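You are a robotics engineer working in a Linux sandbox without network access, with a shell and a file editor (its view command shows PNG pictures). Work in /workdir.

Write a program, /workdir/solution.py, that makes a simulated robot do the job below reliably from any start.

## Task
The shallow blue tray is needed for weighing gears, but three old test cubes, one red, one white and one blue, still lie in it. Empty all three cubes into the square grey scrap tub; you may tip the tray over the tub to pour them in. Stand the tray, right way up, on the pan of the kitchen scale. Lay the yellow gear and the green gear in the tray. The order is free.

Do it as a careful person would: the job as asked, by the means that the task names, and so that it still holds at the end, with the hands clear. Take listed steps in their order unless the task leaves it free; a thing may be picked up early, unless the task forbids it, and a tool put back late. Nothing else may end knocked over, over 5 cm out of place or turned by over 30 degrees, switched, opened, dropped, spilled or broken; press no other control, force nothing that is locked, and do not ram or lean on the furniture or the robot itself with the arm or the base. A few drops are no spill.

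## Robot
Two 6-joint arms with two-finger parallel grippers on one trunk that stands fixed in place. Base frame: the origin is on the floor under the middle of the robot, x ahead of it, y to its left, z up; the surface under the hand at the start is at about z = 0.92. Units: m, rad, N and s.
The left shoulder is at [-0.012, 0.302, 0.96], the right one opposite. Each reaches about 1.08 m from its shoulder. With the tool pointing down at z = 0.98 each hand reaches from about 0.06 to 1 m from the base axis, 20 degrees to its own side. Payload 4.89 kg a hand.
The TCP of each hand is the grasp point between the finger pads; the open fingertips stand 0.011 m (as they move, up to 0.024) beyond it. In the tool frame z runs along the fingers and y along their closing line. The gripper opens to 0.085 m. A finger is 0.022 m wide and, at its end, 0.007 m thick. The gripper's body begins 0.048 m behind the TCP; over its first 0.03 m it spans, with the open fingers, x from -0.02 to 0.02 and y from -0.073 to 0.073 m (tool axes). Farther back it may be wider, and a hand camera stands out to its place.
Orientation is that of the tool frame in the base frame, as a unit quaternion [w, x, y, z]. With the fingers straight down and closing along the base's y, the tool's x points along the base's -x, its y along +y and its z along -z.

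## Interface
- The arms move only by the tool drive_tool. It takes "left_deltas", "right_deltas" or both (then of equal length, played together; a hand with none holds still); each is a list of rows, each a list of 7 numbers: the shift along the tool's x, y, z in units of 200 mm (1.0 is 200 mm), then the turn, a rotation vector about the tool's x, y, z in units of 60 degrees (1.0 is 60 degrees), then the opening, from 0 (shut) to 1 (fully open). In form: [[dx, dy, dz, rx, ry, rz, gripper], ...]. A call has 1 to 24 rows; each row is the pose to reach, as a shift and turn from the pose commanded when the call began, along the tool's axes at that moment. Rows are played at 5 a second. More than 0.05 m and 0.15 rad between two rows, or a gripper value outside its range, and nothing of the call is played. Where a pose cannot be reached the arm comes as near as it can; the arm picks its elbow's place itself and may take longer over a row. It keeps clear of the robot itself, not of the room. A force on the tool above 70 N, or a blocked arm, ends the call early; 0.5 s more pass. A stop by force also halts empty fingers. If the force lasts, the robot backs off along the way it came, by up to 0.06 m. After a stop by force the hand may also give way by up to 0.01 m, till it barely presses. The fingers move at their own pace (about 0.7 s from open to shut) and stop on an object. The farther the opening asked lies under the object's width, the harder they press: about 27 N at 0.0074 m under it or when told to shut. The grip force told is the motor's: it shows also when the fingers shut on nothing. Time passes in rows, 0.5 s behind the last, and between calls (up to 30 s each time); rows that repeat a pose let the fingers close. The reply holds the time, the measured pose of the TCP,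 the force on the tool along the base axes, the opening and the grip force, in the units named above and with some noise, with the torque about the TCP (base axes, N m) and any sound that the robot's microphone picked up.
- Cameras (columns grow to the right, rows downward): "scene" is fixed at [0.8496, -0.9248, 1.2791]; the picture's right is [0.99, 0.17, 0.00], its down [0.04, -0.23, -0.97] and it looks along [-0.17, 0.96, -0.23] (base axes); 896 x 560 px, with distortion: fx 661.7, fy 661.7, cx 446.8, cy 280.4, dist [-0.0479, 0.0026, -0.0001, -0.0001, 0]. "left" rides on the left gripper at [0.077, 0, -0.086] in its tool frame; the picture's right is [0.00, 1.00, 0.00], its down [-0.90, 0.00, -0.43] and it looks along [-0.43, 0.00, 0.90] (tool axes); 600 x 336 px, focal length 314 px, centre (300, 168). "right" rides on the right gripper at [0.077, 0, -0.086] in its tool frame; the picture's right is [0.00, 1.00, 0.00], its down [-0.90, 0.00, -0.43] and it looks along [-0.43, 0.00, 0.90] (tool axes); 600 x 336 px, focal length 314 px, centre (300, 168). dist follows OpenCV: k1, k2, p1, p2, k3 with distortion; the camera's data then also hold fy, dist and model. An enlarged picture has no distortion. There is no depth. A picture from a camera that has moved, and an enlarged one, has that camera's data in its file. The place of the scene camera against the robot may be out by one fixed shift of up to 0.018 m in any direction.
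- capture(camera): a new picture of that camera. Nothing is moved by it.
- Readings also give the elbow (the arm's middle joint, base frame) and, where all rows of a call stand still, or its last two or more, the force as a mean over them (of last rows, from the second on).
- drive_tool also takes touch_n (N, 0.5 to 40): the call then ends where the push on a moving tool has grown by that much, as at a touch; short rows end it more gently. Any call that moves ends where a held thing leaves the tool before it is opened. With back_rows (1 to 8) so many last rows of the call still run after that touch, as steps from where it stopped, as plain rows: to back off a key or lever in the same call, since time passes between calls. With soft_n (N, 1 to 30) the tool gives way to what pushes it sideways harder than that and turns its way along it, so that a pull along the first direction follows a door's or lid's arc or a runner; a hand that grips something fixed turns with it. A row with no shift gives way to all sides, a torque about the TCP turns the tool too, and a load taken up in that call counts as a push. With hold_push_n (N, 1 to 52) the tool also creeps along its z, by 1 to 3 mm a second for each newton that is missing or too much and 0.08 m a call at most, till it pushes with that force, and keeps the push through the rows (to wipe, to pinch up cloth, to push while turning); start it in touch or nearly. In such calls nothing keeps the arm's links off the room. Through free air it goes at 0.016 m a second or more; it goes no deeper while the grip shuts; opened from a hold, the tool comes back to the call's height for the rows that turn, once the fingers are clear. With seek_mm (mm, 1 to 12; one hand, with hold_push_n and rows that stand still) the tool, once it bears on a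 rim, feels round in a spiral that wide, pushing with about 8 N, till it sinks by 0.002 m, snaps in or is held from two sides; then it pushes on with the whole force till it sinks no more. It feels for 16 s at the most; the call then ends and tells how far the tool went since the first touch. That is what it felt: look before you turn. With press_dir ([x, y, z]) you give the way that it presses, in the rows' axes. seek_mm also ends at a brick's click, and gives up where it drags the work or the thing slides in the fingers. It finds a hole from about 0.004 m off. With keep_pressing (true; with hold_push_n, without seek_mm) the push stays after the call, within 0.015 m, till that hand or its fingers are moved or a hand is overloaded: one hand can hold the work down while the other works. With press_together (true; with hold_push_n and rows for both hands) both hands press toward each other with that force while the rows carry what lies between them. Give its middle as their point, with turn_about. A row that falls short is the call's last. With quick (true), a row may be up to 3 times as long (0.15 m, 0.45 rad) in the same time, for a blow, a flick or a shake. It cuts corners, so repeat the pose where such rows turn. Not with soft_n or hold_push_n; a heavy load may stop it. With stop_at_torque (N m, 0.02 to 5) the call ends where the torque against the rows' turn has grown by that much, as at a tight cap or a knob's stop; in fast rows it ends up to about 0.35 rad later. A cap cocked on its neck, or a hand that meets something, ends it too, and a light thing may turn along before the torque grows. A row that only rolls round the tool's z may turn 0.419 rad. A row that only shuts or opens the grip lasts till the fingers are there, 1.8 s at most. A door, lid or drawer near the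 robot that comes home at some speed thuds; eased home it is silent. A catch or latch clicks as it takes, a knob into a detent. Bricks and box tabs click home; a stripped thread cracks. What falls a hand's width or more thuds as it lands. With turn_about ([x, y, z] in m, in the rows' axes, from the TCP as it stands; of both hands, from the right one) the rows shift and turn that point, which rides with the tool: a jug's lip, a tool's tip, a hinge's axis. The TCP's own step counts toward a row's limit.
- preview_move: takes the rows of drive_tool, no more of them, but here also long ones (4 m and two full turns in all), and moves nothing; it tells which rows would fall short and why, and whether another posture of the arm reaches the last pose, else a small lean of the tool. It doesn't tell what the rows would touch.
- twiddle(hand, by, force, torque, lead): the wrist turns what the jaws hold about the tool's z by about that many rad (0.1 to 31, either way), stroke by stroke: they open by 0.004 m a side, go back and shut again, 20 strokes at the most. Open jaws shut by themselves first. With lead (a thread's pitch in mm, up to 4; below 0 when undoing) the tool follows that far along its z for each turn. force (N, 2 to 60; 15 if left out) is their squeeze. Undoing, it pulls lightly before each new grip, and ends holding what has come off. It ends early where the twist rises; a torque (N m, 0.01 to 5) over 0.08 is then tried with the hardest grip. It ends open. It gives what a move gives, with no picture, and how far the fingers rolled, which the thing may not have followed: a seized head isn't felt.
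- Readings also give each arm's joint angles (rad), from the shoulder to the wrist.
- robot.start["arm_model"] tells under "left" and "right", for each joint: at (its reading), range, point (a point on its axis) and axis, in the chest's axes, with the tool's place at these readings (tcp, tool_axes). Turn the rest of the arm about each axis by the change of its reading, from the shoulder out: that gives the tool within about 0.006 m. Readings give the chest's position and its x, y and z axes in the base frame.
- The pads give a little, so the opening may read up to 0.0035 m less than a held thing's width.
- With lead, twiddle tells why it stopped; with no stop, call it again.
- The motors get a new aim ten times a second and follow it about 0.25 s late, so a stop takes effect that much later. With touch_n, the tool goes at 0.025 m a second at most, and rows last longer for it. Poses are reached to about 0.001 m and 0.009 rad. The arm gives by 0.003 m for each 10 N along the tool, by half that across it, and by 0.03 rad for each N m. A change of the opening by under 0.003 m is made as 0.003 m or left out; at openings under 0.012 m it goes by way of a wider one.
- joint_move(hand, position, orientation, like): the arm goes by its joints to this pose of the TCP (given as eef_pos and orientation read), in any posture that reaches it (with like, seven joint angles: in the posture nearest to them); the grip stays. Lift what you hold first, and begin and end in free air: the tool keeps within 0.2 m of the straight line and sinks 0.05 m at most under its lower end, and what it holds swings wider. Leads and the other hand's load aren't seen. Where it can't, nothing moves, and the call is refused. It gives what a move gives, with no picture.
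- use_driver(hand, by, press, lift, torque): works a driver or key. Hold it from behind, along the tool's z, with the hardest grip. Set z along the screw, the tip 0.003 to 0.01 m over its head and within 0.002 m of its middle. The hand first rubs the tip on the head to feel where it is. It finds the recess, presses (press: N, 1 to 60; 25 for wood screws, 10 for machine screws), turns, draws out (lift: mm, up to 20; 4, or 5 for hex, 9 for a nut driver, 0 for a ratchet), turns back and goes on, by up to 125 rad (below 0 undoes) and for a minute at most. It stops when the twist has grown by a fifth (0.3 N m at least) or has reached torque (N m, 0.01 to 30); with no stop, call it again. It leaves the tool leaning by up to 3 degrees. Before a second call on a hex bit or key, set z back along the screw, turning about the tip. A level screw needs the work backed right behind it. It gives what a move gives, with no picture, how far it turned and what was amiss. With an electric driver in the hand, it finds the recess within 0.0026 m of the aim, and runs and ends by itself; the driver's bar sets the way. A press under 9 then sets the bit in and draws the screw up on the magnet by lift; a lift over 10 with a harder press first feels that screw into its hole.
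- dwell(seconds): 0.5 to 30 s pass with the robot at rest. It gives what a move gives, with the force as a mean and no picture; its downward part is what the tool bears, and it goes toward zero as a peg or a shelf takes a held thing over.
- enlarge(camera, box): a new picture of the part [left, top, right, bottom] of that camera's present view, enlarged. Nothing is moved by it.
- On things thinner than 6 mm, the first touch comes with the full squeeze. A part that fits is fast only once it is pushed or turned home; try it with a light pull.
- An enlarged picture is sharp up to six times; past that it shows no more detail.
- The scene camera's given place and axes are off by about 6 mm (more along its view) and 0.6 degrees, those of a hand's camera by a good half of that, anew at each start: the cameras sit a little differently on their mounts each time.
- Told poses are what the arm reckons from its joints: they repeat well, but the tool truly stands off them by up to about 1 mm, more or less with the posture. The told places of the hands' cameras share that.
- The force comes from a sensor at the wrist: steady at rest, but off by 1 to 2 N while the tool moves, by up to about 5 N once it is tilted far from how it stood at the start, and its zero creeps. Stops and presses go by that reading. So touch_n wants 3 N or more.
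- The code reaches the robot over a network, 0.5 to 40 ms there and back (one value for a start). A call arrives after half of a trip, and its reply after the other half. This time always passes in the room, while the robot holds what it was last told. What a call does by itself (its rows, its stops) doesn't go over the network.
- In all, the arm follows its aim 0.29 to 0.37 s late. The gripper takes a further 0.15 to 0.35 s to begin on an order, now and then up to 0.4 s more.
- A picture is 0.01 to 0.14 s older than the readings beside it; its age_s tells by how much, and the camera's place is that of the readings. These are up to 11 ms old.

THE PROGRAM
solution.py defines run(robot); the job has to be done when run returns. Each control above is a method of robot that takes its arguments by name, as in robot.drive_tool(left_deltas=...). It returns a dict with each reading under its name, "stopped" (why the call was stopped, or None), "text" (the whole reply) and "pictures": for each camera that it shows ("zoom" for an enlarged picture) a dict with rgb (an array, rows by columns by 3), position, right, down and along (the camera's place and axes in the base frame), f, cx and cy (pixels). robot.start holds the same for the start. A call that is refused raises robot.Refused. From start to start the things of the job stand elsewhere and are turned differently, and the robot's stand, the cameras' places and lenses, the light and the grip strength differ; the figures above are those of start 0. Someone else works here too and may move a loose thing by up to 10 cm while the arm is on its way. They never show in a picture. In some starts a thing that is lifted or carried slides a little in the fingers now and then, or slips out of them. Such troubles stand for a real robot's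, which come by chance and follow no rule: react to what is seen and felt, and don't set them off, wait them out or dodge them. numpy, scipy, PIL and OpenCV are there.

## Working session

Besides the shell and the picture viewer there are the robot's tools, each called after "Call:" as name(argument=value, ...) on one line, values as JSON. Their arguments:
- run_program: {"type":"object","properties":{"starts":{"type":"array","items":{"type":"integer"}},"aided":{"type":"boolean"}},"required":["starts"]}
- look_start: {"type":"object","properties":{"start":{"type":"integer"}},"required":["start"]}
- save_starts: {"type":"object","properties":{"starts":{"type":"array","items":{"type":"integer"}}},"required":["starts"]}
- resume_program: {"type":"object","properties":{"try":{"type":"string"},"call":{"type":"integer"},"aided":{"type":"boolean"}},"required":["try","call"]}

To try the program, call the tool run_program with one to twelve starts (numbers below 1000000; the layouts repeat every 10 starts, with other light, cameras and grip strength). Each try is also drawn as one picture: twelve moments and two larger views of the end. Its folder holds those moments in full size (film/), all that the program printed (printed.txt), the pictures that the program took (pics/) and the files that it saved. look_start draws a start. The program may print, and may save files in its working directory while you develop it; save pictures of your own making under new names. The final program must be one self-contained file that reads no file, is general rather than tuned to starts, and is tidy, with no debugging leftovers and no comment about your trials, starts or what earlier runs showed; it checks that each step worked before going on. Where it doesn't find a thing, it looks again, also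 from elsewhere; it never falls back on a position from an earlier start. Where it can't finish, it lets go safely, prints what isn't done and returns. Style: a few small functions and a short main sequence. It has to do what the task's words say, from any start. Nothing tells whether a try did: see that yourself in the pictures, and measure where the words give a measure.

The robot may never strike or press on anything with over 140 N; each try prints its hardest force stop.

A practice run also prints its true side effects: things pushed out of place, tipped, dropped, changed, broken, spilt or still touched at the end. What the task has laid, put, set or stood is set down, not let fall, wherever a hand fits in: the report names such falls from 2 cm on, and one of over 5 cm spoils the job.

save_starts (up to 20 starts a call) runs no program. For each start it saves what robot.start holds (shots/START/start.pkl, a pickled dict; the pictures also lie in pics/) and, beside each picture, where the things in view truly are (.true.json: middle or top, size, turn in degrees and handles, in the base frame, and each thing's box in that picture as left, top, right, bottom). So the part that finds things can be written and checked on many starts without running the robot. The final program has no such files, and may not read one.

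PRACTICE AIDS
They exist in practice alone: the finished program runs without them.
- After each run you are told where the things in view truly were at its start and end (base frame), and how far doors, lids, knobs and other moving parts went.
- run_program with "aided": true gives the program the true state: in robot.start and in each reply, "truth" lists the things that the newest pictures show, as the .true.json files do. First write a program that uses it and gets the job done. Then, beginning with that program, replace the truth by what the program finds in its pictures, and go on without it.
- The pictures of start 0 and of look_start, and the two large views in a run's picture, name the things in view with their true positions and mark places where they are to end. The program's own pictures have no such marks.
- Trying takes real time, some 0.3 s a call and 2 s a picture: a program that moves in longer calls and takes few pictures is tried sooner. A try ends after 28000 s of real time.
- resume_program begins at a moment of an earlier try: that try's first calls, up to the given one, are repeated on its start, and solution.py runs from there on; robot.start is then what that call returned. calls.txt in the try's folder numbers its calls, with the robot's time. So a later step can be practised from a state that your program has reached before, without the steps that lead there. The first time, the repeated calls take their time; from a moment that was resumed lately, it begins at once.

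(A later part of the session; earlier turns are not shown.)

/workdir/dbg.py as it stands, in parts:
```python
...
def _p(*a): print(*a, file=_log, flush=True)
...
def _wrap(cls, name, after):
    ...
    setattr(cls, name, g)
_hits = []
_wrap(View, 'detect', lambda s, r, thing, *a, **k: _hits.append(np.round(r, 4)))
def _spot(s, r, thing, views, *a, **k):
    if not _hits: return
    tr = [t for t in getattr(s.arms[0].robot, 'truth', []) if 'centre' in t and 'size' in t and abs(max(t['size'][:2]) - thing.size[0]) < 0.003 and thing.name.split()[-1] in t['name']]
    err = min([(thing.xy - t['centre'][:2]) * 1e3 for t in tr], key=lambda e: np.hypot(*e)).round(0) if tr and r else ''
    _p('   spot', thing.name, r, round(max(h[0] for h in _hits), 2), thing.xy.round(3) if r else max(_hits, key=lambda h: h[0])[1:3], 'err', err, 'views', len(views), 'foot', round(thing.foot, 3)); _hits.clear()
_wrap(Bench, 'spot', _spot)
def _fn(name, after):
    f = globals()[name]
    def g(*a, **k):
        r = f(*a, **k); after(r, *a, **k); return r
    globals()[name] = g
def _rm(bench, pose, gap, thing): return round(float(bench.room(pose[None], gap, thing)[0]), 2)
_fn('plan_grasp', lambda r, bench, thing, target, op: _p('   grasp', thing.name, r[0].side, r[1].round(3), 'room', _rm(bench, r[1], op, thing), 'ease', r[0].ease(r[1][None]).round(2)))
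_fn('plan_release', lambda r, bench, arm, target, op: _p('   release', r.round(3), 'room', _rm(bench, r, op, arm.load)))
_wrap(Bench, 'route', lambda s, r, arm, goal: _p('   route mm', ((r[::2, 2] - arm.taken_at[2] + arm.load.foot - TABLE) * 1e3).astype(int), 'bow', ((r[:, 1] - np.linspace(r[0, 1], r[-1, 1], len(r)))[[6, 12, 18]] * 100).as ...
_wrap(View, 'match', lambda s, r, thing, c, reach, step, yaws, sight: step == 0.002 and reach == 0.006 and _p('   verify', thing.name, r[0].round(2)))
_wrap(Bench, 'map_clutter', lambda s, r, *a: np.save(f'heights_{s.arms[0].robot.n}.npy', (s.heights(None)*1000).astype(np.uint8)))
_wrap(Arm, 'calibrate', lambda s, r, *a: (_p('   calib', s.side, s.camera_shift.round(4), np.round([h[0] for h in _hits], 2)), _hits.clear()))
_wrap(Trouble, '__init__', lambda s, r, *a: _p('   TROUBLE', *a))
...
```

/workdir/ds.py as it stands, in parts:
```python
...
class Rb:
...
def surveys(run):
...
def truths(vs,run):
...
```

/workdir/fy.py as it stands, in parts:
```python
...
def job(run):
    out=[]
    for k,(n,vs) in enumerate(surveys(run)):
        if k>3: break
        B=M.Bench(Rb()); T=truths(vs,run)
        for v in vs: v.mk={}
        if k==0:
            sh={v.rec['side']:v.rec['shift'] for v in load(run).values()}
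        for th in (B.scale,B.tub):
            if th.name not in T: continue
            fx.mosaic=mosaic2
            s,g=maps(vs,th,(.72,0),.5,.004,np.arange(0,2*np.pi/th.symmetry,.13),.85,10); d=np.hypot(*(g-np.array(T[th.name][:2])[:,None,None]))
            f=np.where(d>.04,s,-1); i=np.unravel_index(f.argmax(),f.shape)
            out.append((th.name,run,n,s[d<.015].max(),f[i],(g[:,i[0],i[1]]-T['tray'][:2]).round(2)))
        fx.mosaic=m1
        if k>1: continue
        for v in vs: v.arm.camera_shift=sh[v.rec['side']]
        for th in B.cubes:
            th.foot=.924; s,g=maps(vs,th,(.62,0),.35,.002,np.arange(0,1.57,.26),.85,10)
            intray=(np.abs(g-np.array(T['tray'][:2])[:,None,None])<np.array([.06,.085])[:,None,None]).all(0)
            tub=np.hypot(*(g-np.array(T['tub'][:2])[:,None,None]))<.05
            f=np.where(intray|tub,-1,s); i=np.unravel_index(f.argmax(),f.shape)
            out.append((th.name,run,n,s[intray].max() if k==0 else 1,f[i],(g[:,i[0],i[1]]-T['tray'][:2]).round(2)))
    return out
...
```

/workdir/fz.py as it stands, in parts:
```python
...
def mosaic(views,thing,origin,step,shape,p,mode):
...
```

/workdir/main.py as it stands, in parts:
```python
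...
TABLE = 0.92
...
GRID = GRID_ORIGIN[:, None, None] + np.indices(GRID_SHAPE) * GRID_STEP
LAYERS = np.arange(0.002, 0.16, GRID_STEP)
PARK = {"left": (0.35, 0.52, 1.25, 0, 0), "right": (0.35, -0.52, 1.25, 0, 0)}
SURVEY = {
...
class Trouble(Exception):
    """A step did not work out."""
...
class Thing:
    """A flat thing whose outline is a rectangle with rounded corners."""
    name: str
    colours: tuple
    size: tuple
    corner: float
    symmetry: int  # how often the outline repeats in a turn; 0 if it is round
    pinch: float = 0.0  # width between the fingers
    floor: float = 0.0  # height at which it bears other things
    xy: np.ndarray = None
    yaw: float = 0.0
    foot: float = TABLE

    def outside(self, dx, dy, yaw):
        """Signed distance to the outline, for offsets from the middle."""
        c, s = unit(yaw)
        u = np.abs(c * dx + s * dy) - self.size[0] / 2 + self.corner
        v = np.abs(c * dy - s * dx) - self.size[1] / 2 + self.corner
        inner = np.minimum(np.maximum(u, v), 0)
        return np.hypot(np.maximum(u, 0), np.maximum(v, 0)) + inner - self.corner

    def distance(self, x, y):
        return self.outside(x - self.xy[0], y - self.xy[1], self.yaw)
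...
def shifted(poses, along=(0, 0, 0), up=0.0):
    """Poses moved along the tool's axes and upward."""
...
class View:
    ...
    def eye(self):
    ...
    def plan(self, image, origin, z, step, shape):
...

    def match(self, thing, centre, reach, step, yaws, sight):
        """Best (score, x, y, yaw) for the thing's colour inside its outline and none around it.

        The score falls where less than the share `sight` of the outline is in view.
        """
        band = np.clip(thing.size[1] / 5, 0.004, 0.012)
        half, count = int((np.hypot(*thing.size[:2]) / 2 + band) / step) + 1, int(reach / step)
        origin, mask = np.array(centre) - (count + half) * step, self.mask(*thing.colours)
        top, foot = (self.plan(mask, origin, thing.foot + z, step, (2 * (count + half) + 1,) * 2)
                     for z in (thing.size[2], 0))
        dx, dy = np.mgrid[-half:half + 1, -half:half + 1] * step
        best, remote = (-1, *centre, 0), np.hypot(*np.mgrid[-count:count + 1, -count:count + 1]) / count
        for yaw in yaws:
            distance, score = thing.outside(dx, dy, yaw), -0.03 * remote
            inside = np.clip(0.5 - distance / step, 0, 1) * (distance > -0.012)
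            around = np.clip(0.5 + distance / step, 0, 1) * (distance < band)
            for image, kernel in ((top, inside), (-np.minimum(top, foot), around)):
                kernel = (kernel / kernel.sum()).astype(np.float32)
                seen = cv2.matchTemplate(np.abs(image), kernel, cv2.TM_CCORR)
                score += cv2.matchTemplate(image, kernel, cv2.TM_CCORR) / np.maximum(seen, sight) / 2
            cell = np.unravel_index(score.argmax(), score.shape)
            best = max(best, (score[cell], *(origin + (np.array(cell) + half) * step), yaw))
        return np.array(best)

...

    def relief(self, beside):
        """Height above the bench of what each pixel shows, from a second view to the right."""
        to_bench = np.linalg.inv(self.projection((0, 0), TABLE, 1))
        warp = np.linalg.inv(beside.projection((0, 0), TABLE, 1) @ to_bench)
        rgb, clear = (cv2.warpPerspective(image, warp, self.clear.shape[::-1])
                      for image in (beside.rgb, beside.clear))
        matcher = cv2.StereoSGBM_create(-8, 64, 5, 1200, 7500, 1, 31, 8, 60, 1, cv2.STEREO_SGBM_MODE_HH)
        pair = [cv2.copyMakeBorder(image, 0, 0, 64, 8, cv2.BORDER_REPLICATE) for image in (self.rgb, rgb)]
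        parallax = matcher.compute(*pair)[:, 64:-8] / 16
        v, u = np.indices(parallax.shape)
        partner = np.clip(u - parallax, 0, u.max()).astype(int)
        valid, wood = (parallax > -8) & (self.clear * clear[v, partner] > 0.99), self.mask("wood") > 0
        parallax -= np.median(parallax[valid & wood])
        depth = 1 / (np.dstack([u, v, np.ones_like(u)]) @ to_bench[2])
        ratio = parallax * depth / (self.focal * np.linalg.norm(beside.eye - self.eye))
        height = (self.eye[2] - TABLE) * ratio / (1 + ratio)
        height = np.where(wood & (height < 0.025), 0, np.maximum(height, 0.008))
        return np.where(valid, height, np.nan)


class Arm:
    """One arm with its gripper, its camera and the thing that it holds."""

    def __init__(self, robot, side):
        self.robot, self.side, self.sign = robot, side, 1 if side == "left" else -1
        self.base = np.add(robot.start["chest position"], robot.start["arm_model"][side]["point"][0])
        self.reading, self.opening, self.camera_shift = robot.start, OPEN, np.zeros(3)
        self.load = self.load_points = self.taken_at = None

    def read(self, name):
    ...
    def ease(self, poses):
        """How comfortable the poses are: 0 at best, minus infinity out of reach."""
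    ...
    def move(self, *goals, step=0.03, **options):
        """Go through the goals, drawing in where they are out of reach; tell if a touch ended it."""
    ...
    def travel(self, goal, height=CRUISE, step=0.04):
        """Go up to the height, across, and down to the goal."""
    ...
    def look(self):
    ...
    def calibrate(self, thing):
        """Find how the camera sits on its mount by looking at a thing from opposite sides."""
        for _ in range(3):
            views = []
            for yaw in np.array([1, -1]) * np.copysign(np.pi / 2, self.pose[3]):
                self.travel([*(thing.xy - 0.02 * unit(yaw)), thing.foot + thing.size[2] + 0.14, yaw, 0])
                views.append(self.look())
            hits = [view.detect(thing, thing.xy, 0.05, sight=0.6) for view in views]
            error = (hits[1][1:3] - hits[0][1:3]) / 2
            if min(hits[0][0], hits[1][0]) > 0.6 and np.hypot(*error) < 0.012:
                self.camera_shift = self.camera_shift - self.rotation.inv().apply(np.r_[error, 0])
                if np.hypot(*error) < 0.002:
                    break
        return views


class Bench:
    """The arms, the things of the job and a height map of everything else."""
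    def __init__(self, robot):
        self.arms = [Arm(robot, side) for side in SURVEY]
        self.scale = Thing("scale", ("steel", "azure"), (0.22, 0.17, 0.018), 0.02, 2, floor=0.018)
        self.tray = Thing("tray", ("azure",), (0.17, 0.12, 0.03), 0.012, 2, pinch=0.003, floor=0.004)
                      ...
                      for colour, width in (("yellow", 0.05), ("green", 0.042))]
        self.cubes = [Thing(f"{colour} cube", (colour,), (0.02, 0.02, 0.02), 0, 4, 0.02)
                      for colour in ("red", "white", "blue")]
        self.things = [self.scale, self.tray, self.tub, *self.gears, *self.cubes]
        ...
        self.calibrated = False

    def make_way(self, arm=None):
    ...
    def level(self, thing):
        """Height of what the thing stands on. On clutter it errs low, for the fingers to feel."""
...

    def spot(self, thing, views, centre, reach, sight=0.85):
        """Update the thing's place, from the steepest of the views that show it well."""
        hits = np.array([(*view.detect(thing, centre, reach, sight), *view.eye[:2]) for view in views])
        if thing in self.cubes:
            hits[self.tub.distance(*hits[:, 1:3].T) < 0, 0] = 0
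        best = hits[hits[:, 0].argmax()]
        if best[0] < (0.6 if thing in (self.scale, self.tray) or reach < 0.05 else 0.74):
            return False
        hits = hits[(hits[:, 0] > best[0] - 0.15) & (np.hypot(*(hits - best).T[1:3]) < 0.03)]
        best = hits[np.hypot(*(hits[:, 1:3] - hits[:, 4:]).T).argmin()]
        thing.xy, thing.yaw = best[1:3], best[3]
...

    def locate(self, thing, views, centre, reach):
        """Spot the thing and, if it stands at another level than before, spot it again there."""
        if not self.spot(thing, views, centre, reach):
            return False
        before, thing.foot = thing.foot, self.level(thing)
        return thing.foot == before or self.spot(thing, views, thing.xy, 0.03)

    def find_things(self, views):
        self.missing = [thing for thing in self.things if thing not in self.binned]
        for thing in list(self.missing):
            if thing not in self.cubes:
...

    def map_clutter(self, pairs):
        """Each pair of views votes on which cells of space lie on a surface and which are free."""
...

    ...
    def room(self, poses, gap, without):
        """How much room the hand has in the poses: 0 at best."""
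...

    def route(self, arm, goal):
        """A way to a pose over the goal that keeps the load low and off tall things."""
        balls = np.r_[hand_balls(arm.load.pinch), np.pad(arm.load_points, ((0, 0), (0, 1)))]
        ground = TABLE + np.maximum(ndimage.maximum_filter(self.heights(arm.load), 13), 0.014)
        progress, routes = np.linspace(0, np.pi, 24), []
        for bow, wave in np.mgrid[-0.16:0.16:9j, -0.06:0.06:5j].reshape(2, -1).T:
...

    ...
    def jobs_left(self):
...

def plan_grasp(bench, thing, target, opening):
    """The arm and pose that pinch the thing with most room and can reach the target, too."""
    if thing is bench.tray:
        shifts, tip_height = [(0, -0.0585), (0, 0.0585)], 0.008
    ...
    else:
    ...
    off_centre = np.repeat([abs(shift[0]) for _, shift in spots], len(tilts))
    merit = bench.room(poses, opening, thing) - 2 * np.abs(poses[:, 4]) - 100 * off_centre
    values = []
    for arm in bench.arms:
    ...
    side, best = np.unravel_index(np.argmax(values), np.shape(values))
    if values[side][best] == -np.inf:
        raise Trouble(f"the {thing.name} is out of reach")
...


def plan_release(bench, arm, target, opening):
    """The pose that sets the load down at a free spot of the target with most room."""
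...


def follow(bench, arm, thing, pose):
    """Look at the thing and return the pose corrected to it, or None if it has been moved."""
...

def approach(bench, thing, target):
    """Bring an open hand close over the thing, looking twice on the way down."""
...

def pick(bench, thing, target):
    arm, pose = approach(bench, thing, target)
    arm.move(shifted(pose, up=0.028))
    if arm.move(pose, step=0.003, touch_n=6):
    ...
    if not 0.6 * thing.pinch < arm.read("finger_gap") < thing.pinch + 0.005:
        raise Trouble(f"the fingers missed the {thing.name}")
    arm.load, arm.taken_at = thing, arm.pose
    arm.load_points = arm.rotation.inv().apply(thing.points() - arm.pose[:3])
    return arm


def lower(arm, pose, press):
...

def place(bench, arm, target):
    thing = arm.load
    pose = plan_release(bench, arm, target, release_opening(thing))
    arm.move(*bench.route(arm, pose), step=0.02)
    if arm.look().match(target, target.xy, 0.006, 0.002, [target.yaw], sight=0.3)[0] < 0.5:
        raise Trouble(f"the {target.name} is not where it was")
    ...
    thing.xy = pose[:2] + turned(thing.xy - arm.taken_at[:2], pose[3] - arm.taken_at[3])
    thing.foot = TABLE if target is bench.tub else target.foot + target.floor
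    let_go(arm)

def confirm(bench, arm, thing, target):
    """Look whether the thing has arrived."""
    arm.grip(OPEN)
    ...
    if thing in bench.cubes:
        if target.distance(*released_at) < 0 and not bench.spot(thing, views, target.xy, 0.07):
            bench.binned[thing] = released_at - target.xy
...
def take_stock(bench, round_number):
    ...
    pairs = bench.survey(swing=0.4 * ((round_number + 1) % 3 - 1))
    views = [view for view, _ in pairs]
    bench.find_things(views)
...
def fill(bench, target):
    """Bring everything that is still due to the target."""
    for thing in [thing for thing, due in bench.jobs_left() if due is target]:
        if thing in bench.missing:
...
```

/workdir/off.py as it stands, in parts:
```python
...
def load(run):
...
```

```bash
cd /workdir && cp main.py main_v3.py && python3 - <<'E'
s=open('main.py').read()
def rep(a,b,new,incl=False):
    global s
    i=s.index(a); j=s.index(b,i); s=s[:i]+new+s[j:]
def sub(a,b):
    global s
    assert s.count(a)==1,(s.count(a),a); s=s.replace(a,b)
# fused matcher
rep('    def match(self, thing','    def relief(','')
sub('''class Arm:
''','''def mosaic(views, thing, origin, step, shape):
    """Maps of where the thing's top may be and of where free space beside it may be.

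    1 is yes and -1 is no; steep views count most. Two more maps tell where any view could see.
    """
    cells, votes = origin[:, None, None] + np.indices(shape) * step, []
    for view in views:
        mask = view.mask(*thing.colours)
        top, foot = (view.plan(mask, origin, thing.foot + z, step, shape) for z in (thing.size[2], 0))
        slant = np.hypot(*(cells - view.eye[:2, None, None])) / (view.eye[2] - thing.foot)
        votes.append(np.array([top, -np.minimum(top, foot)]) / (1 + slant**2) ** 5)
    weight = np.abs(votes).sum(0)
    return np.float32(np.sum(votes, 0) / np.maximum(weight, 1e-12)), np.float32(weight > 0)


def match(views, thing, centre, reach, step, yaws, sight, avoid=None):
    """Best (score, x, y, yaw) for the thing's colour inside its outline and none around it.

    The score falls where less than the share `sight` of the outline is in view.
    """
    half, count = int((np.hypot(*thing.size[:2]) / 2 + 0.01) / step) + 1, int(reach / step)
    shape = (2 * (count + half) + 1,) * 2
    maps = mosaic(views, thing, np.array(centre) - (count + half) * step, step, shape)
    offsets = np.mgrid[-count:count + 1, -count:count + 1] * step
    places = np.array(centre)[:, None, None] + offsets
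    prior = -0.03 * np.hypot(*offsets) / reach - (avoid.distance(*places) < 0 if avoid else 0)
    hits = []
    for yaw in yaws:
        distance, score = thing.outside(*np.mgrid[-half:half + 1, -half:half + 1] * step, yaw), prior
        inside = np.clip(0.5 - distance / step, 0, 1) * (distance > -0.012)
        around = np.clip(0.5 + distance / step, 0, 1) * (distance < 0.01)
        for image, seen, band in zip(*maps, (inside, around)):
            fit, share = (cv2.matchTemplate(layer, np.float32(band / band.sum()), cv2.TM_CCORR)
                          for layer in (image, seen))
            score = score + fit / np.maximum(share, sight) / 2
        hits.append((score.max(), *places.reshape(2, -1)[:, score.argmax()], yaw))
    return np.array(max(hits))


def detect(views, thing, centre, reach, sight, avoid=None):
    """Match the thing coarsely within reach of the centre, then finely."""
    yaws = np.arange(0, 2 * np.pi / thing.symmetry, 0.13) if thing.symmetry else [0]
    step = 0.002 if thing.size[1] < 0.06 and reach < 0.3 else 0.004
    _, x, y, yaw = match(views, thing, centre, reach, step, yaws, sight, avoid)
    yaws = yaw + np.radians(np.arange(-6, 7) if thing.symmetry else [0])
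    return match(views, thing, (x, y), 0.006, 0.0007, yaws, sight, avoid)


class Arm:
''')
sub("hits = [view.detect(thing, thing.xy, 0.05, sight=0.6) for view in views]","hits = [detect([view], thing, thing.xy, 0.05, sight=0.6) for view in views]")
rep('    def spot(self','    def locate(','''    def spot(self, thing, views, centre, reach, sight=0.85):
        """Update the thing's place if the views show it within reach of the centre."""
        avoid = self.tub if thing in self.cubes else None
        score, *xy, yaw = detect(views, thing, centre, reach, sight, avoid)
        if score < (0.6 if thing.floor or reach < 0.05 else 0.7):
            return False
        thing.xy, thing.yaw = np.array(xy), yaw
        return True

''')
rep('    def find_things(','    def map_clutter','''    def areas(self, thing):
        """Where to search for the thing, as (centre, reach), the likeliest area first."""
        known = [] if thing.xy is None or thing in self.binned else [(thing.xy, 0.15)]
        if thing in self.cubes:
            return [(self.tray.xy, 0.08)] + known
        return known + ([NEAR_BENCH, WHOLE_BENCH] if thing.floor else [WHOLE_BENCH])

    def find_things(self, views):
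        """Locate all things. A cube that was last seen by the tub and shows nowhere is in it."""
        self.missing = []
        for thing in self.things:
            if any(self.locate(thing, views, *area) for area in self.areas(thing)):
                self.binned.pop(thing, None)
            elif thing in self.cubes and thing.xy is not None and self.tub.distance(*thing.xy) < 0.05:
                self.binned.setdefault(thing, thing.xy - self.tub.xy)
            elif thing not in self.binned:
                self.missing.append(thing)
                if thing.floor:
                    raise Trouble(f"the {thing.name} is not in sight")

''')
sub('PARK = {','NEAR_BENCH, WHOLE_BENCH = ((0.55, 0), 0.35), ((0.72, 0), 0.5)\nPARK = {')
sub("views = [view for view, _ in pairs]","views = [view for pair in pairs for view in pair]")
open('main.py','w').write(s)
E
cat > t7.py <<'E'
# regression: replay the recorded single-view spots and the surveys with the present main.py
from ds import *
import re
def job(run):
    V=load(run); B=M.Bench(Rb()); N={t.name:t for t in B.things}; out=[]; n=0
    for l in open(f'runs/{run}/log.txt'):
        if m:=re.match(r'#(\d+) capture',l): n=int(m.group(1))
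        if m:=re.match(r'   spot (.*?) True ([\d.]+) \[\s*(\S+)\s+(\S+)\s*\] err \[\s*(\S+)\s+(\S+)\s*\] views 1 foot (\S+)',l):
            th=N[m.group(1)]; sc,x,y,ex,ey,th.foot=map(float,m.groups()[1:])
            if max(abs(ex),abs(ey))>10: continue
            h=M.detect([V[n]],th,(x+.002,y-.002),.012,.3)
            out.append((th.name,'close',run,n,h[0],np.hypot((h[1]-x)*1e3+ex,(h[2]-y)*1e3+ey),sc,np.hypot(ex,ey)))
    sh={v.rec['side']:v.rec['shift'] for v in V.values()}; B=M.Bench(Rb()); last={}; det=M.detect
    def hook(views,thing,*a,**k):
        r=det(views,thing,*a,**k); last[thing.name]=r; return r
    M.detect=hook
    for k,(n,vs) in enumerate(surveys(run)):
        if k>4: break
        T=truths(vs,run)
        for rep in range(2 if k==0 else 1):
            if rep:
                for v in vs: v.arm.camera_shift=sh[v.rec['side']]
            if k:
                for c in B.cubes: B.binned[c]=np.zeros(2)
            try: B.find_things(vs)
            except M.Trouble as e: print(run,n,e); continue
            for th in B.things:
                h=last[th.name]
                tr=[c for c in T['cubes']] if th in B.cubes else [T[th.name]] if th.name in T else []
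                e=min([np.hypot(*(h[1:3]-c[:2]))*1e3 for c in tr] or [0])
                if th in B.cubes and k: out.append((th.name,'empty' if e>10 else 'survey',run,n,h[0],0 if e>10 else e,0,0))
                else: out.append((th.name,'first' if k==rep==0 else 'survey',run,n,h[0],e,0,0))
    M.detect=det
    return out
if __name__=='__main__':
    runs=[d[5:] for p in sys.argv[1:] for d in sorted(glob.glob(f'runs/{p}*'))]
    with mp.Pool(2) as p: D=sum(p.map(job,runs,1),[])
    for key in sorted({r[:2] for r in D},key=lambda k:k[::-1]):
        R_=[r for r in D if r[:2]==key]; a=np.array([r[4:] for r in R_]); w=max(R_,key=lambda r:r[5]); lo=min(R_,key=lambda r:r[4])
        print(*key,len(a),'score',np.percentile(a[:,0],[0,10,50,100]).round(2),lo[2][2:],lo[3],'err',np.percentile(a[:,1],[50,100]).round(1),w[2][2:],w[3],*(['old',a[:,2].min(),np.percentile(a[:,3],[50,100]).round(1)] if key[1]=='close' else []))
E
time python3 t7.py 007 008
```

```text
blue cube close 38 score [0.64 0.76 0.92 0.98] 8_start24 135 err [1.  2.2] 7_start9 89 old 0.65 [1.  2.2]
green gear close 50 score [0.76 0.86 0.92 0.96] 8_start22 157 err [1.1 3. ] 8_start21 161 old 0.76 [1.4 3.2]
red cube close 72 score [0.91 0.94 0.96 0.99] 8_start23 60 err [1.4 3.3] 8_start27 346 old 0.84 [2. 4.]
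scale close 24 score [0.62 0.65 0.71 0.89] 7_start6 146 err [2.5 8.8] 7_start5 147 old 0.62 [2.  8.6]
tray close 107 score [0.66 0.83 0.9  0.97] 7_start5 108 err [2.  8.9] 7_start7 146 old 0.67 [ 2.  10.4]
tub close 77 score [0.66 0.77 0.86 0.95] 7_start9 61 err [1.1 9.5] 7_start9 101 old 0.66 [1.4 9.2]
white cube close 56 score [0.91 0.94 0.97 0.99] 8_start21 74 err [1.8 3.3] 8_start20 75 old 0.63 [2.  3.6]
yellow gear close 48 score [0.85 0.88 0.92 0.95] 7_start7 123 err [1.  4.3] 8_start26 138 old 0.87 [1.  4.1]
blue cube empty 35 score [0.   0.   0.   0.07] 7_start1 254 err [0. 0.] 7_start1 254
red cube empty 43 score [0. 0. 0. 0.] 7_start1 100 err [0. 0.] 7_start1 100
white cube empty 40 score [0.12 0.14 0.18 0.76] 8_start23 111 err [0. 0.] 7_start1 254
blue cube first 18 score [0.8  0.86 0.89 0.93] 8_start27 3 err [3.5 7.2] 8_start28 3
green gear first 18 score [0.68 0.75 0.82 0.91] 8_start21 3 err [ 3.6 13.3] 8_start20 3
red cube first 18 score [0.85 0.88 0.92 0.96] 8_start21 3 err [3.6 6.4] 8_start20 3
scale first 18 score [0.81 0.84 0.87 0.9 ] 8_start24 3 err [4.6 8.2] 7_start7 3
tray first 18 score [0.81 0.82 0.92 0.96] 8_start26 3 err [4.  6.3] 8_start20 3
tub first 18 score [0.79 0.83 0.9  0.95] 8_start29 3 err [4.7 8.6] 8_start24 3
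white cube first 18 score [0.85 0.88 0.92 0.96] 8_start20 3 err [4.3 5.8] 7_start1 3
yellow gear first 18 score [0.82 0.86 0.89 0.94] 8_start23 3 err [4.1 7.5] 8_start21 3
blue cube survey 30 score [0.8  0.82 0.91 0.95] 8_start27 154 err [1.6 3.2] 7_start6 3
green gear survey 65 score [0.77 0.82 0.89 0.97] 8_start20 128 err [  1.7 232. ] 7_start8 155
red cube survey 22 score [0.9  0.91 0.94 0.96] 8_start20 3 err [1.7 3. ] 8_start26 3
scale survey 65 score [0.69 0.74 0.88 0.93] 7_start4 160 err [1.8 5.4] 8_start23 227
tray survey 65 score [0.82 0.84 0.93 0.97] 8_start26 174 err [1.3 4.2] 8_start26 174
tub survey 65 score [0.76 0.79 0.89 0.95] 7_start9 217 err [1.9 4.6] 8_start20 128
white cube survey 25 score [0.86 0.88 0.94 0.97] 8_start27 154 err [2.3 4.1] 8_start27 74
yellow gear survey 65 score [0.81 0.86 0.93 0.96] 8_start23 178 err [1.7 5.7] 8_start27 74
real	2m36.679s
user	4m48.389s
sys	0m11.485s
```

```bash
cd /workdir && cat > q.py <<'E'
from ds import *
ims=[]
for run,nn,k,c in (('007_start8',155,4,None),('008_start23',111,6,'tray'),('008_start21',3,4,'g')):
    S=dict(surveys(run)); vs=S[nn]; B=M.Bench(Rb()); th=B.things[k]; T=truths(vs,run); T0=truths(S[3],run)
    c0,r=(T['tray'][:2],.08) if c=='tray' else (T0['green gear'][:2],.15)
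    h=M.detect(vs,th,c0,r,.85); print(run,h.round(3),np.round(c0,3))
    o=h[1:3]-.12; m,_=M.mosaic(vs,th,o,.001,(240,240))
    best=sorted([v for v in vs if v.plan(v.clear,h[1:3],.93,.001,(2,2)).min()>0],key=lambda v:np.hypot(*(v.eye[:2]-h[1:3])))
    ims.append(np.hstack([v.plan(v.rgb,o,.92+th.size[2],.001,(240,240))[::-1,::-1,::-1] for v in (best[0],best[len(best)//2],best[-1])]+[np.dstack([(k*127+128)[::-1,::-1]]*3).astype(np.uint8) for k in m]))
cv2.imwrite('v/h.png',np.vstack(ims))
E
python3 q.py
```

```text
007_start8 [ 0.     0.831 -0.006  0.   ] [ 0.831 -0.006]
008_start23 [ 0.158  0.34  -0.05   1.535] [ 0.39 -0.13]
008_start21 [ 0.677  1.006 -0.014  0.   ] [ 1.004 -0.014]
```

View /workdir/v/h.png

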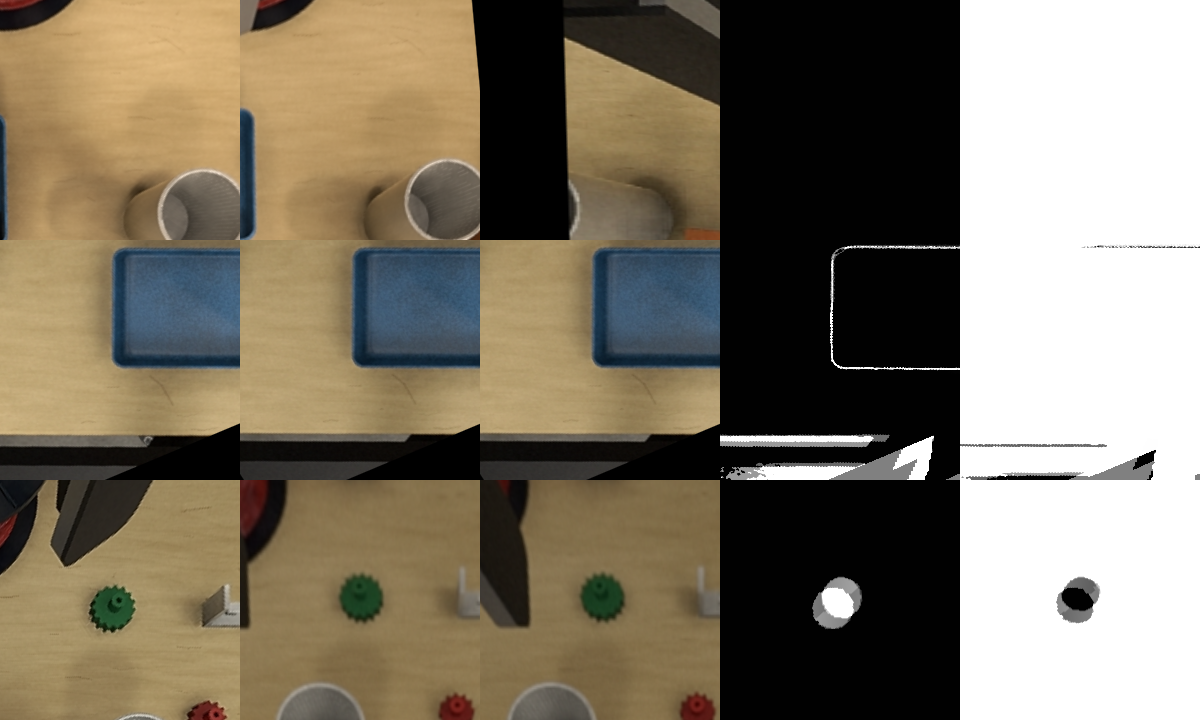

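```bash
cd /workdir && cat > q.py <<'E'
from ds import *
det=M.detect
def hook(views,thing,*a,**k):
    r=det(views,thing,*a,**k)
    if thing.name==NAME: print('  ',thing.name,np.round(a[0],3),a[1],r.round(3),thing.foot)
    return r
M.detect=hook
for run,NAME in (('007_start8','green gear'),('008_start23','white cube')):
    B=M.Bench(Rb())
    for k,(n,vs) in enumerate(surveys(run)):
        print(n,truths(vs,run).get(NAME))
        if k:
            for c in B.cubes: B.binned[c]=np.zeros(2)
        B.find_things(vs)
        if k==1: break
E
python3 q.py
```

```text
3 [0.831, -0.006, 0.928]
   green gear [0.72 0.  ] 0.5 [ 0.908  0.829 -0.005  0.   ] 0.92
155 [0.759, 0.224, 0.95]
   green gear [ 0.829 -0.005] 0.15 [ 0.     0.829 -0.005  0.   ] 0.92
   green gear [0.72 0.  ] 0.5 [0.807 0.756 0.456 0.   ] 0.92
3 None
   white cube [ 0.392 -0.125] 0.08 [ 0.887  0.415 -0.171  1.535] 0.92
   white cube [ 0.415 -0.171] 0.03 [ 0.901  0.415 -0.171  0.025] 0.924
111 None
   white cube [ 0.392 -0.129] 0.08 [ 0.123  0.382 -0.049  1.135] 0.924
```

```bash
cd /workdir && cat > q.py <<'E'
from ds import *
def job(run):
    out=[]
    for k,(n,vs) in enumerate(surveys(run)):
        if k>2: break
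        T=truths(vs,run); T0=T if k==0 else T0
        for v in vs[::2]:
            m=v.mask('green')>0
            for name,c,z,r in (('gear',T.get('green gear',[9,9,0])[:2],T.get('green gear',[9,9,.93])[2],.016),('disp',np.add(T0['tray'][:2],(.27,.69)),.95,.06)):
                g=np.array(c)-r; s=(int(2*r/.002),)*2; mm=v.plan(m.astype(np.float32),g,z,.002,s)>.9
                if mm.sum()>30: out.append((name,*[np.median(v.plan(np.where(t<0,t+360,t) if i==0 else t,g,z,.002,s)[mm]) for i,t in enumerate(v.tones)]))
    return out
with mp.Pool(2) as p: D=sum(p.map(job,[d[5:] for d in sorted(glob.glob('runs/00[78]*'))],1),[])
for name in ('gear','disp'):
    a=np.array([r[1:] for r in D if r[0]==name]); print(name,len(a)); print(np.percentile(a,[0,5,50,95,100],axis=0).T.round(2))
E
python3 q.py; python3 - <<'E'
import sys; sys.path.insert(0,'/workdir')
import os; os.chdir('/workdir')
from ds import *
vs=dict(surveys('007_start8'))[155]; print([v.rec['n'] for v in vs])
E
```

```text
gear 179
[[ 2.0504e+02  2.0870e+02  2.1125e+02  2.1441e+02  2.1682e+02]
 [ 3.2000e-01  4.5000e-01  9.2000e-01  9.7000e-01  1.0000e+00]
 [-1.1100e+00 -6.9000e-01 -5.4000e-01 -3.7000e-01 -1.7000e-01]]
disp 55
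[[191.07 192.87 196.5  209.16 210.94]
 [  0.52   0.56   0.78   0.88   0.93]
 [ -1.81  -1.79  -1.67  -0.66  -0.36]]
[155, 157, 159, 161, 163, 165, 167, 169, 172, 174, 176, 178, 180, 182]
```

```bash
cd /workdir && sed -i 's/"green": lambda h, c, l: .*/"green": lambda h, c, l: (abs(h + 146) < 15) \& (c > 0.22) \& (l > -2.2),/' main.py && cat > q.py <<'E'
from ds import *
def job(run):
    sh={v.rec['side']:v.rec['shift'] for v in load(run).values()}; n,vs=next(surveys(run)); T=truths(vs,run); B=M.Bench(Rb()); out=[]
    for v in vs: v.arm.camera_shift=sh[v.rec['side']]
    for th in B.things[3:]:
        c,z=(T['tray'][:2],.924) if th in B.cubes else (T[th.name][:2],.92)
        row=[]
        for dz in (0,.018,.03):
            th.foot=z+dz; row.append(M.detect(vs,th,c,.08,.85)[0])
        out.append(row)
    th=B.gears[1]; th.foot=.92; out.append([M.detect(vs,th,np.add(T['tray'][:2],(.27,.69)),.08,.85)[0]]*3)
    return out
with mp.Pool(2) as p: D=np.array(p.map(job,[d[5:] for d in sorted(glob.glob('runs/00[78]*'))],1))
print(np.percentile(D,[0,50,100],axis=0).round(2).transpose(1,2,0).reshape(6,-1))
E
python3 q.py
```

```text
[[0.87 0.93 0.96 0.61 0.7  0.91 0.49 0.58 0.88]
 [0.71 0.8  0.89 0.45 0.51 0.62 0.32 0.37 0.44]
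 [0.91 0.94 0.96 0.72 0.78 0.85 0.64 0.76 0.81]
 [0.88 0.94 0.97 0.69 0.86 0.91 0.72 0.83 0.89]
 [0.81 0.9  0.93 0.83 0.86 0.91 0.81 0.84 0.88]
 [0.29 0.45 0.58 0.29 0.45 0.58 0.29 0.45 0.58]]
```

```bash
cd /workdir && cat > ed.py <<'E'
s=open('main.py').read()
def rep(a,b,new):
    global s
    i=s.index(a); j=s.index(b,i); s=s[:i]+new+s[j:]
def sub(a,b):
    global s
    assert s.count(a)==1,(s.count(a),a); s=s.replace(a,b)
def save(): open('main.py','w').write(s)
E
python3 - <<'E'
import os; os.chdir('/workdir')
exec(open('ed.py').read())
sub("(abs(h + 146) < 15)","(abs(h + 141) < 20)")
sub('''    xy: np.ndarray = None
''','''    least: float = 0.7  # score from which it counts as seen
    xy: np.ndarray = None
''')
sub('''    foot: float = TABLE

''','''    foot: float = TABLE
    misses: tuple = ()  # yaws at which the fingers failed to get it

''')
sub('''0.02, 2, floor=0.018)''','''0.02, 2, floor=0.018, least=0.6)''')
sub("if score < (0.6 if thing.floor or reach < 0.05 else 0.7):","if score < thing.least - 0.1 * (reach < 0.05):")
rep('    def locate(','    def areas(','''    def locate(self, thing, views, centre, reach):
        """Search at the levels where the thing may stand, then spot it again at its true level."""
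        for rise in (0, 0.02, 0.035) if thing.pinch else (0,):
            thing.foot = TABLE + rise
            if self.spot(thing, views, centre, reach):
                thing.foot = self.level(thing)
                return self.spot(thing, views, thing.xy, 0.03)
        return False

''')
sub("return known + ([NEAR_BENCH, WHOLE_BENCH] if thing.floor else [WHOLE_BENCH])","return [WHOLE_BENCH] if thing in self.gears else known + [NEAR_BENCH, WHOLE_BENCH]")
# route keeps above the target wherever it may have been moved to
sub('''    def route(self, arm, goal):
        """A way to a pose over the goal that keeps the load low and off tall things."""''','''    def route(self, arm, goal, target=None):
        """A way to a pose over the goal that keeps the load low and off tall things.

        It passes over the target also if that has been moved a little meanwhile.
        """''')
sub('''        progress, routes =''','''        if target:
            ground = np.maximum(ground, (target.foot + target.size[2]) * (target.distance(*GRID) < 0.11))
        progress, routes =''')
sub("bench.route(arm, pose), step","bench.route(arm, pose, target), step")
# grasps
sub('''def plan_grasp(bench, thing, target, opening):
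    """The arm and pose that pinch the thing with most room and can reach the target, too."""
''','''def plan_grasp(bench, thing, target, spare):
    """The pinch with most room from which the hand also reaches the target.

    Returns its value, the thing, the arm, the pose and the opening.
    """
    opening = thing.pinch + spare * (1.5 if thing is bench.tray else 1)
''')
sub('''    merit = bench.room(poses, opening, thing) - 2 * np.abs(poses[:, 4]) - 100 * off_centre
''','''    merit = (bench.room(poses, opening, thing) - 2 * np.abs(poses[:, 4]) - 100 * off_centre + 100 * spare
             - sum(np.cos(poses[:, 3] - yaw) ** 2 for yaw in thing.misses))
''')
rep('''    if values[side][best] == -np.inf:''','def plan_release','''    return values[side][best], thing, bench.arms[side], poses[best], opening


''')
rep('def approach(','    arm.move(shifted(pose, up=0.028))','''def approach(bench, things, target):
    """Bring an open hand close over the easiest of the things, looking twice on the way down."""
    for _ in range(5):
        plans = [plan_grasp(bench, thing, target, spare) for thing in things for spare in (0.018, 0.01)]
        value, thing, arm, pose, opening = max(plans, key=lambda plan: plan[0])
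        if value == -np.inf:
            raise Trouble(f"the {thing.name} is out of reach")
        bench.make_way(arm)
        arm.opening = opening
        arm.travel(shifted(pose, (0, 0, -0.06), up=0.02))
        pose = follow(bench, arm, thing, pose)
        if pose is not None:
            arm.move(shifted(pose, (0, 0, -0.015), up=0.025))
            pose = follow(bench, arm, thing, pose)
        if pose is not None:
            return thing, arm, pose
    raise Trouble(f"the {thing.name} shows at a new place each time")


def pick(thing, arm, pose):
''')
sub('''        raise Trouble(f"the fingers missed''','''        thing.misses += (pose[3],)
        raise Trouble(f"the fingers missed''')
sub('''- arm.pose[:3])
    return arm

''','''- arm.pose[:3])

''')
sub("if arm.look().match(target, target.xy, 0.006, 0.002, [target.yaw], sight=0.3)[0] < 0.5:","if match([arm.look()], target, target.xy, 0.006, 0.002, [target.yaw], 0.3)[0] < target.least - 0.25:")
sub('''    thing.foot = TABLE if target is bench.tub else target.foot + target.floor
''','''    thing.foot = target.foot + target.floor
''')
sub('''    """Look whether the thing has arrived."""''','''    """Look whether the thing has arrived. A cube, let go below the tub's rim, may lie hidden."""''')
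sub("if target.distance(*released_at) < 0 and not bench.spot(thing, views, target.xy, 0.07):","if target.distance(*released_at) < -0.005:")
rep('''    for thing in [thing for thing, due''','        place(bench, arm, target)','''    while things := [thing for thing, due in bench.jobs_left() if due is target]:
        in_sight = [thing for thing in things if thing not in bench.missing]
        if not in_sight:
            raise Trouble(f"the {things[0].name} is not in sight")
        thing, arm, pose = approach(bench, in_sight, target)
        pick(thing, arm, pose)
''')
save()
E
python3 - <<'E'
import os,re; os.chdir('/workdir')
d=open('dbg.py').read()
i=d.index("_hits = []"); j=d.index("_wrap(Bench, 'map_clutter'")
d=d[:i]+'''_hits = []
def _fn(name, after):
    f = globals()[name]
    def g(*a, **k):
        r = f(*a, **k); after(r, *a, **k); return r
    globals()[name] = g
_fn('detect', lambda r, *a, **k: _hits.append(np.round(r, 4)))
def _spot(s, r, thing, views, *a, **k):
    h = _hits[-1]; _hits.clear()
    if not r and h[0] < 0.4 and len(views) > 1: return
    tr = [t for t in getattr(s.arms[0].robot, 'truth', []) if 'centre' in t and 'size' in t and abs(max(t['size'][:2]) - thing.size[0]) < 0.003 and thing.name.split()[-1] in t['name']]
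    err = min([(thing.xy - t['centre'][:2]) * 1e3 for t in tr], key=lambda e: np.hypot(*e)).round(0) if tr and r else ''
    _p('   spot', thing.name, r, round(h[0], 2), h[1:3].round(3), 'err', err, 'views', len(views), 'foot', round(thing.foot, 3))
_wrap(Bench, 'spot', _spot)
def _rm(bench, pose, gap, thing): return round(float(bench.room(pose[None], gap, thing)[0]), 2)
_fn('approach', lambda r, bench, things, target: _p('   grasp', r[0].name, r[1].side, r[2].round(3), 'open', round(r[1].opening, 3), 'room', _rm(bench, r[2], r[1].opening, r[0]), 'ease', r[1].ease(r[2][None]).round(2)))
_fn('plan_release', lambda r, bench, arm, target, op: _p('   release', r.round(3), 'room', _rm(bench, r, op, arm.load)))
_wrap(Bench, 'route', lambda s, r, arm, *a: _p('   route mm', ((r[::2, 2] - arm.taken_at[2] + arm.load.foot - TABLE) * 1e3).astype(int), 'bow', ((r[:, 1] - np.linspace(r[0, 1], r[-1, 1], len(r)))[[6, 12, 18]] * 100).astype(int)))
_fn('match', lambda r, views, thing, c, reach, step, *a, **k: step == 0.002 and reach == 0.006 and _p('   verify', thing.name, r[0].round(2)))
'''+d[j:]
open('dbg.py','w').write(d)
t=open('t7.py').read().replace("lo[2][2:],lo[3],","lo[2][2:],lo[3],max(R_,key=lambda r:r[4])[2:4] if key[1]=='empty' else '',").replace("        if k>4: break","        if k>3: break")
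t=t.replace("r=det(views,thing,*a,**k); last[thing.name]=r; return r","r=det(views,thing,*a,**k)\n        if thing.name not in last or a[1]==.03 or r[0]>last[thing.name][0]: last[thing.name]=r\n        return r").replace("            try: B.find","            last.clear()\n            try: B.find")
open('t7.py','w').write(t)
E
time python3 t7.py 007 008 | grep -v "scale close\|tray close\|tub close\|cube close\|cube first"
```

```text
green gear close 50 score [0.76 0.84 0.9  0.96] 8_start22 157  err [1.1 3. ] 8_start21 161 old 0.76 [1.4 3.2]
yellow gear close 48 score [0.85 0.88 0.92 0.95] 7_start7 123  err [1.  4.3] 8_start26 138 old 0.87 [1.  4.1]
blue cube empty 32 score [0.  0.  0.  0.3] 7_start1 254 ('008_start23', 178) err [0. 0.] 7_start1 254
red cube empty 39 score [0.  0.  0.  0.3] 7_start1 100 ('008_start23', 178) err [0. 0.] 7_start1 100
white cube empty 36 score [0.13 0.14 0.18 0.77] 8_start29 106 ('008_start28', 223) err [0. 0.] 7_start1 254
green gear first 18 score [0.68 0.75 0.84 0.92] 8_start21 3  err [ 3.6 12.6] 8_start20 3
scale first 18 score [0.82 0.85 0.88 0.91] 8_start24 3  err [4.6 8.2] 7_start7 3
tray first 18 score [0.81 0.83 0.93 0.96] 8_start26 3  err [4.  6.3] 8_start20 3
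tub first 18 score [0.8  0.84 0.9  0.96] 7_start9 3  err [4.7 8.6] 8_start24 3
yellow gear first 18 score [0.83 0.86 0.9  0.95] 8_start23 3  err [4.1 7.5] 8_start21 3
blue cube survey 28 score [0.8  0.82 0.91 0.95] 8_start27 154  err [1.3 3.2] 7_start6 3
green gear survey 60 score [0.78 0.81 0.86 0.95] 8_start26 174  err [1.7 8.3] 8_start20 94
red cube survey 21 score [0.9  0.91 0.93 0.96] 8_start26 3  err [1.6 3. ] 8_start26 3
scale survey 60 score [0.7  0.75 0.89 0.94] 7_start4 160  err [1.8 5.4] 8_start23 227
tray survey 60 score [0.82 0.84 0.94 0.98] 8_start26 174  err [1.3 4.2] 8_start26 174
tub survey 60 score [0.76 0.8  0.89 0.96] 7_start9 217  err [1.9 4.6] 8_start20 128
white cube survey 24 score [0.86 0.88 0.94 0.97] 8_start27 114  err [2.  4.1] 8_start27 74
yellow gear survey 60 score [0.81 0.87 0.93 0.96] 8_start23 178  err [1.6 5.6] 8_start27 74
real	3m25.863s
user	6m29.961s
sys	0m11.342s
```

```bash
cd /workdir && cat > q.py <<'E'
from ds import *
def job(run):
    sh={v.rec['side']:v.rec['shift'] for v in load(run).values()}; out=[]
    for k,(n,vs) in enumerate(surveys(run)):
        T=truths(vs,run); B=M.Bench(Rb()); th=B.cubes[1]
        if k>3: break
        if k==0: T0=T; continue
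        B.tub.xy=np.array(T0['tub'][:2])
        for z in (.92,.94,.955):
            th.foot=z; h=M.detect(vs,th,np.add(T0['tray'][:2],(.13,.3)),.22,.85,B.tub)
            best=sorted([v for v in vs if v.plan(v.clear,h[1:3],.93,.001,(2,2)).min()>0],key=lambda v:np.hypot(*(v.eye[:2]-h[1:3])))
            im=np.ascontiguousarray(best[0].plan(best[0].rgb,h[1:3]-.07,z+.02,.001,(140,140))[::-1,::-1,::-1]); cv2.rectangle(im,(60,60),(80,80),(255,0,255))
            cv2.putText(im,f'{h[0]:.2f} {z}',(2,14),0,.5,(0,0,255),1); out.append((h[0],im))
    return sorted(out,key=lambda o:-o[0])[:1]
with mp.Pool(2) as p: D=sorted(sum(p.map(job,[d[5:] for d in sorted(glob.glob('runs/00[78]*'))],1),[]),key=lambda o:-o[0])
cv2.imwrite('v/h.png',np.vstack([np.hstack([o[1] for o in D[i:i+9]]) for i in (0,9)]))
E
python3 q.py
```

```text
(no output)
```

View /workdir/v/h.png

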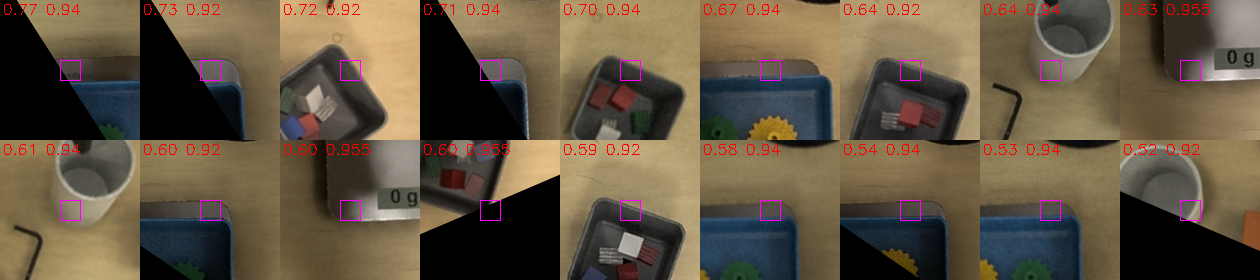

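```bash
cd /workdir && python3 - <<'E'
import os; os.chdir('/workdir')
exec(open('ed.py').read())
sub('''        self.cubes = [Thing(f"{colour} cube", (colour,), (0.02, 0.02, 0.02), 0, 4, 0.02)
                      for colour in ("red", "white", "blue")]''','''        self.cubes = [Thing(f"{colour} cube", (colour,), (0.02, 0.02, 0.02), 0, 4, 0.02, least=least)
                      for colour, least in (("red", 0.8), ("white", 0.8), ("blue", 0.7))]''')
sub("sight, avoid=None):\n    \"\"\"Best","sight, barred=None):\n    \"\"\"Best")
sub("- (avoid.distance(*places) < 0 if avoid else 0)","- (barred(thing, *places) if barred else 0)")
sub("reach, sight, avoid=None):","reach, sight, barred=None):")
sub("step, yaws, sight, avoid)\n    yaws","step, yaws, sight, barred)\n    yaws")
sub("0.0007, yaws, sight, avoid)","0.0007, yaws, sight, barred)")
sub('''        avoid = self.tub if thing in self.cubes else None
''','')
sub("reach, sight, avoid)\n        if score","reach, sight, self.barred)\n        if score")
sub('''    def spot(self''','''    def barred(self, thing, x, y):
        """Where a find does not count: for cubes among the scrap, for binned ones off the tray."""
        if thing in self.binned:
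            return self.tray.distance(x, y) > -0.01
        return thing in self.cubes and self.tub.distance(x, y) < 0

    def spot(self''')
save()
E
cat main.py dbg.py > solution.py; python3 -c "import solution" && rm -f log.txt
```

```text
(no output)
```

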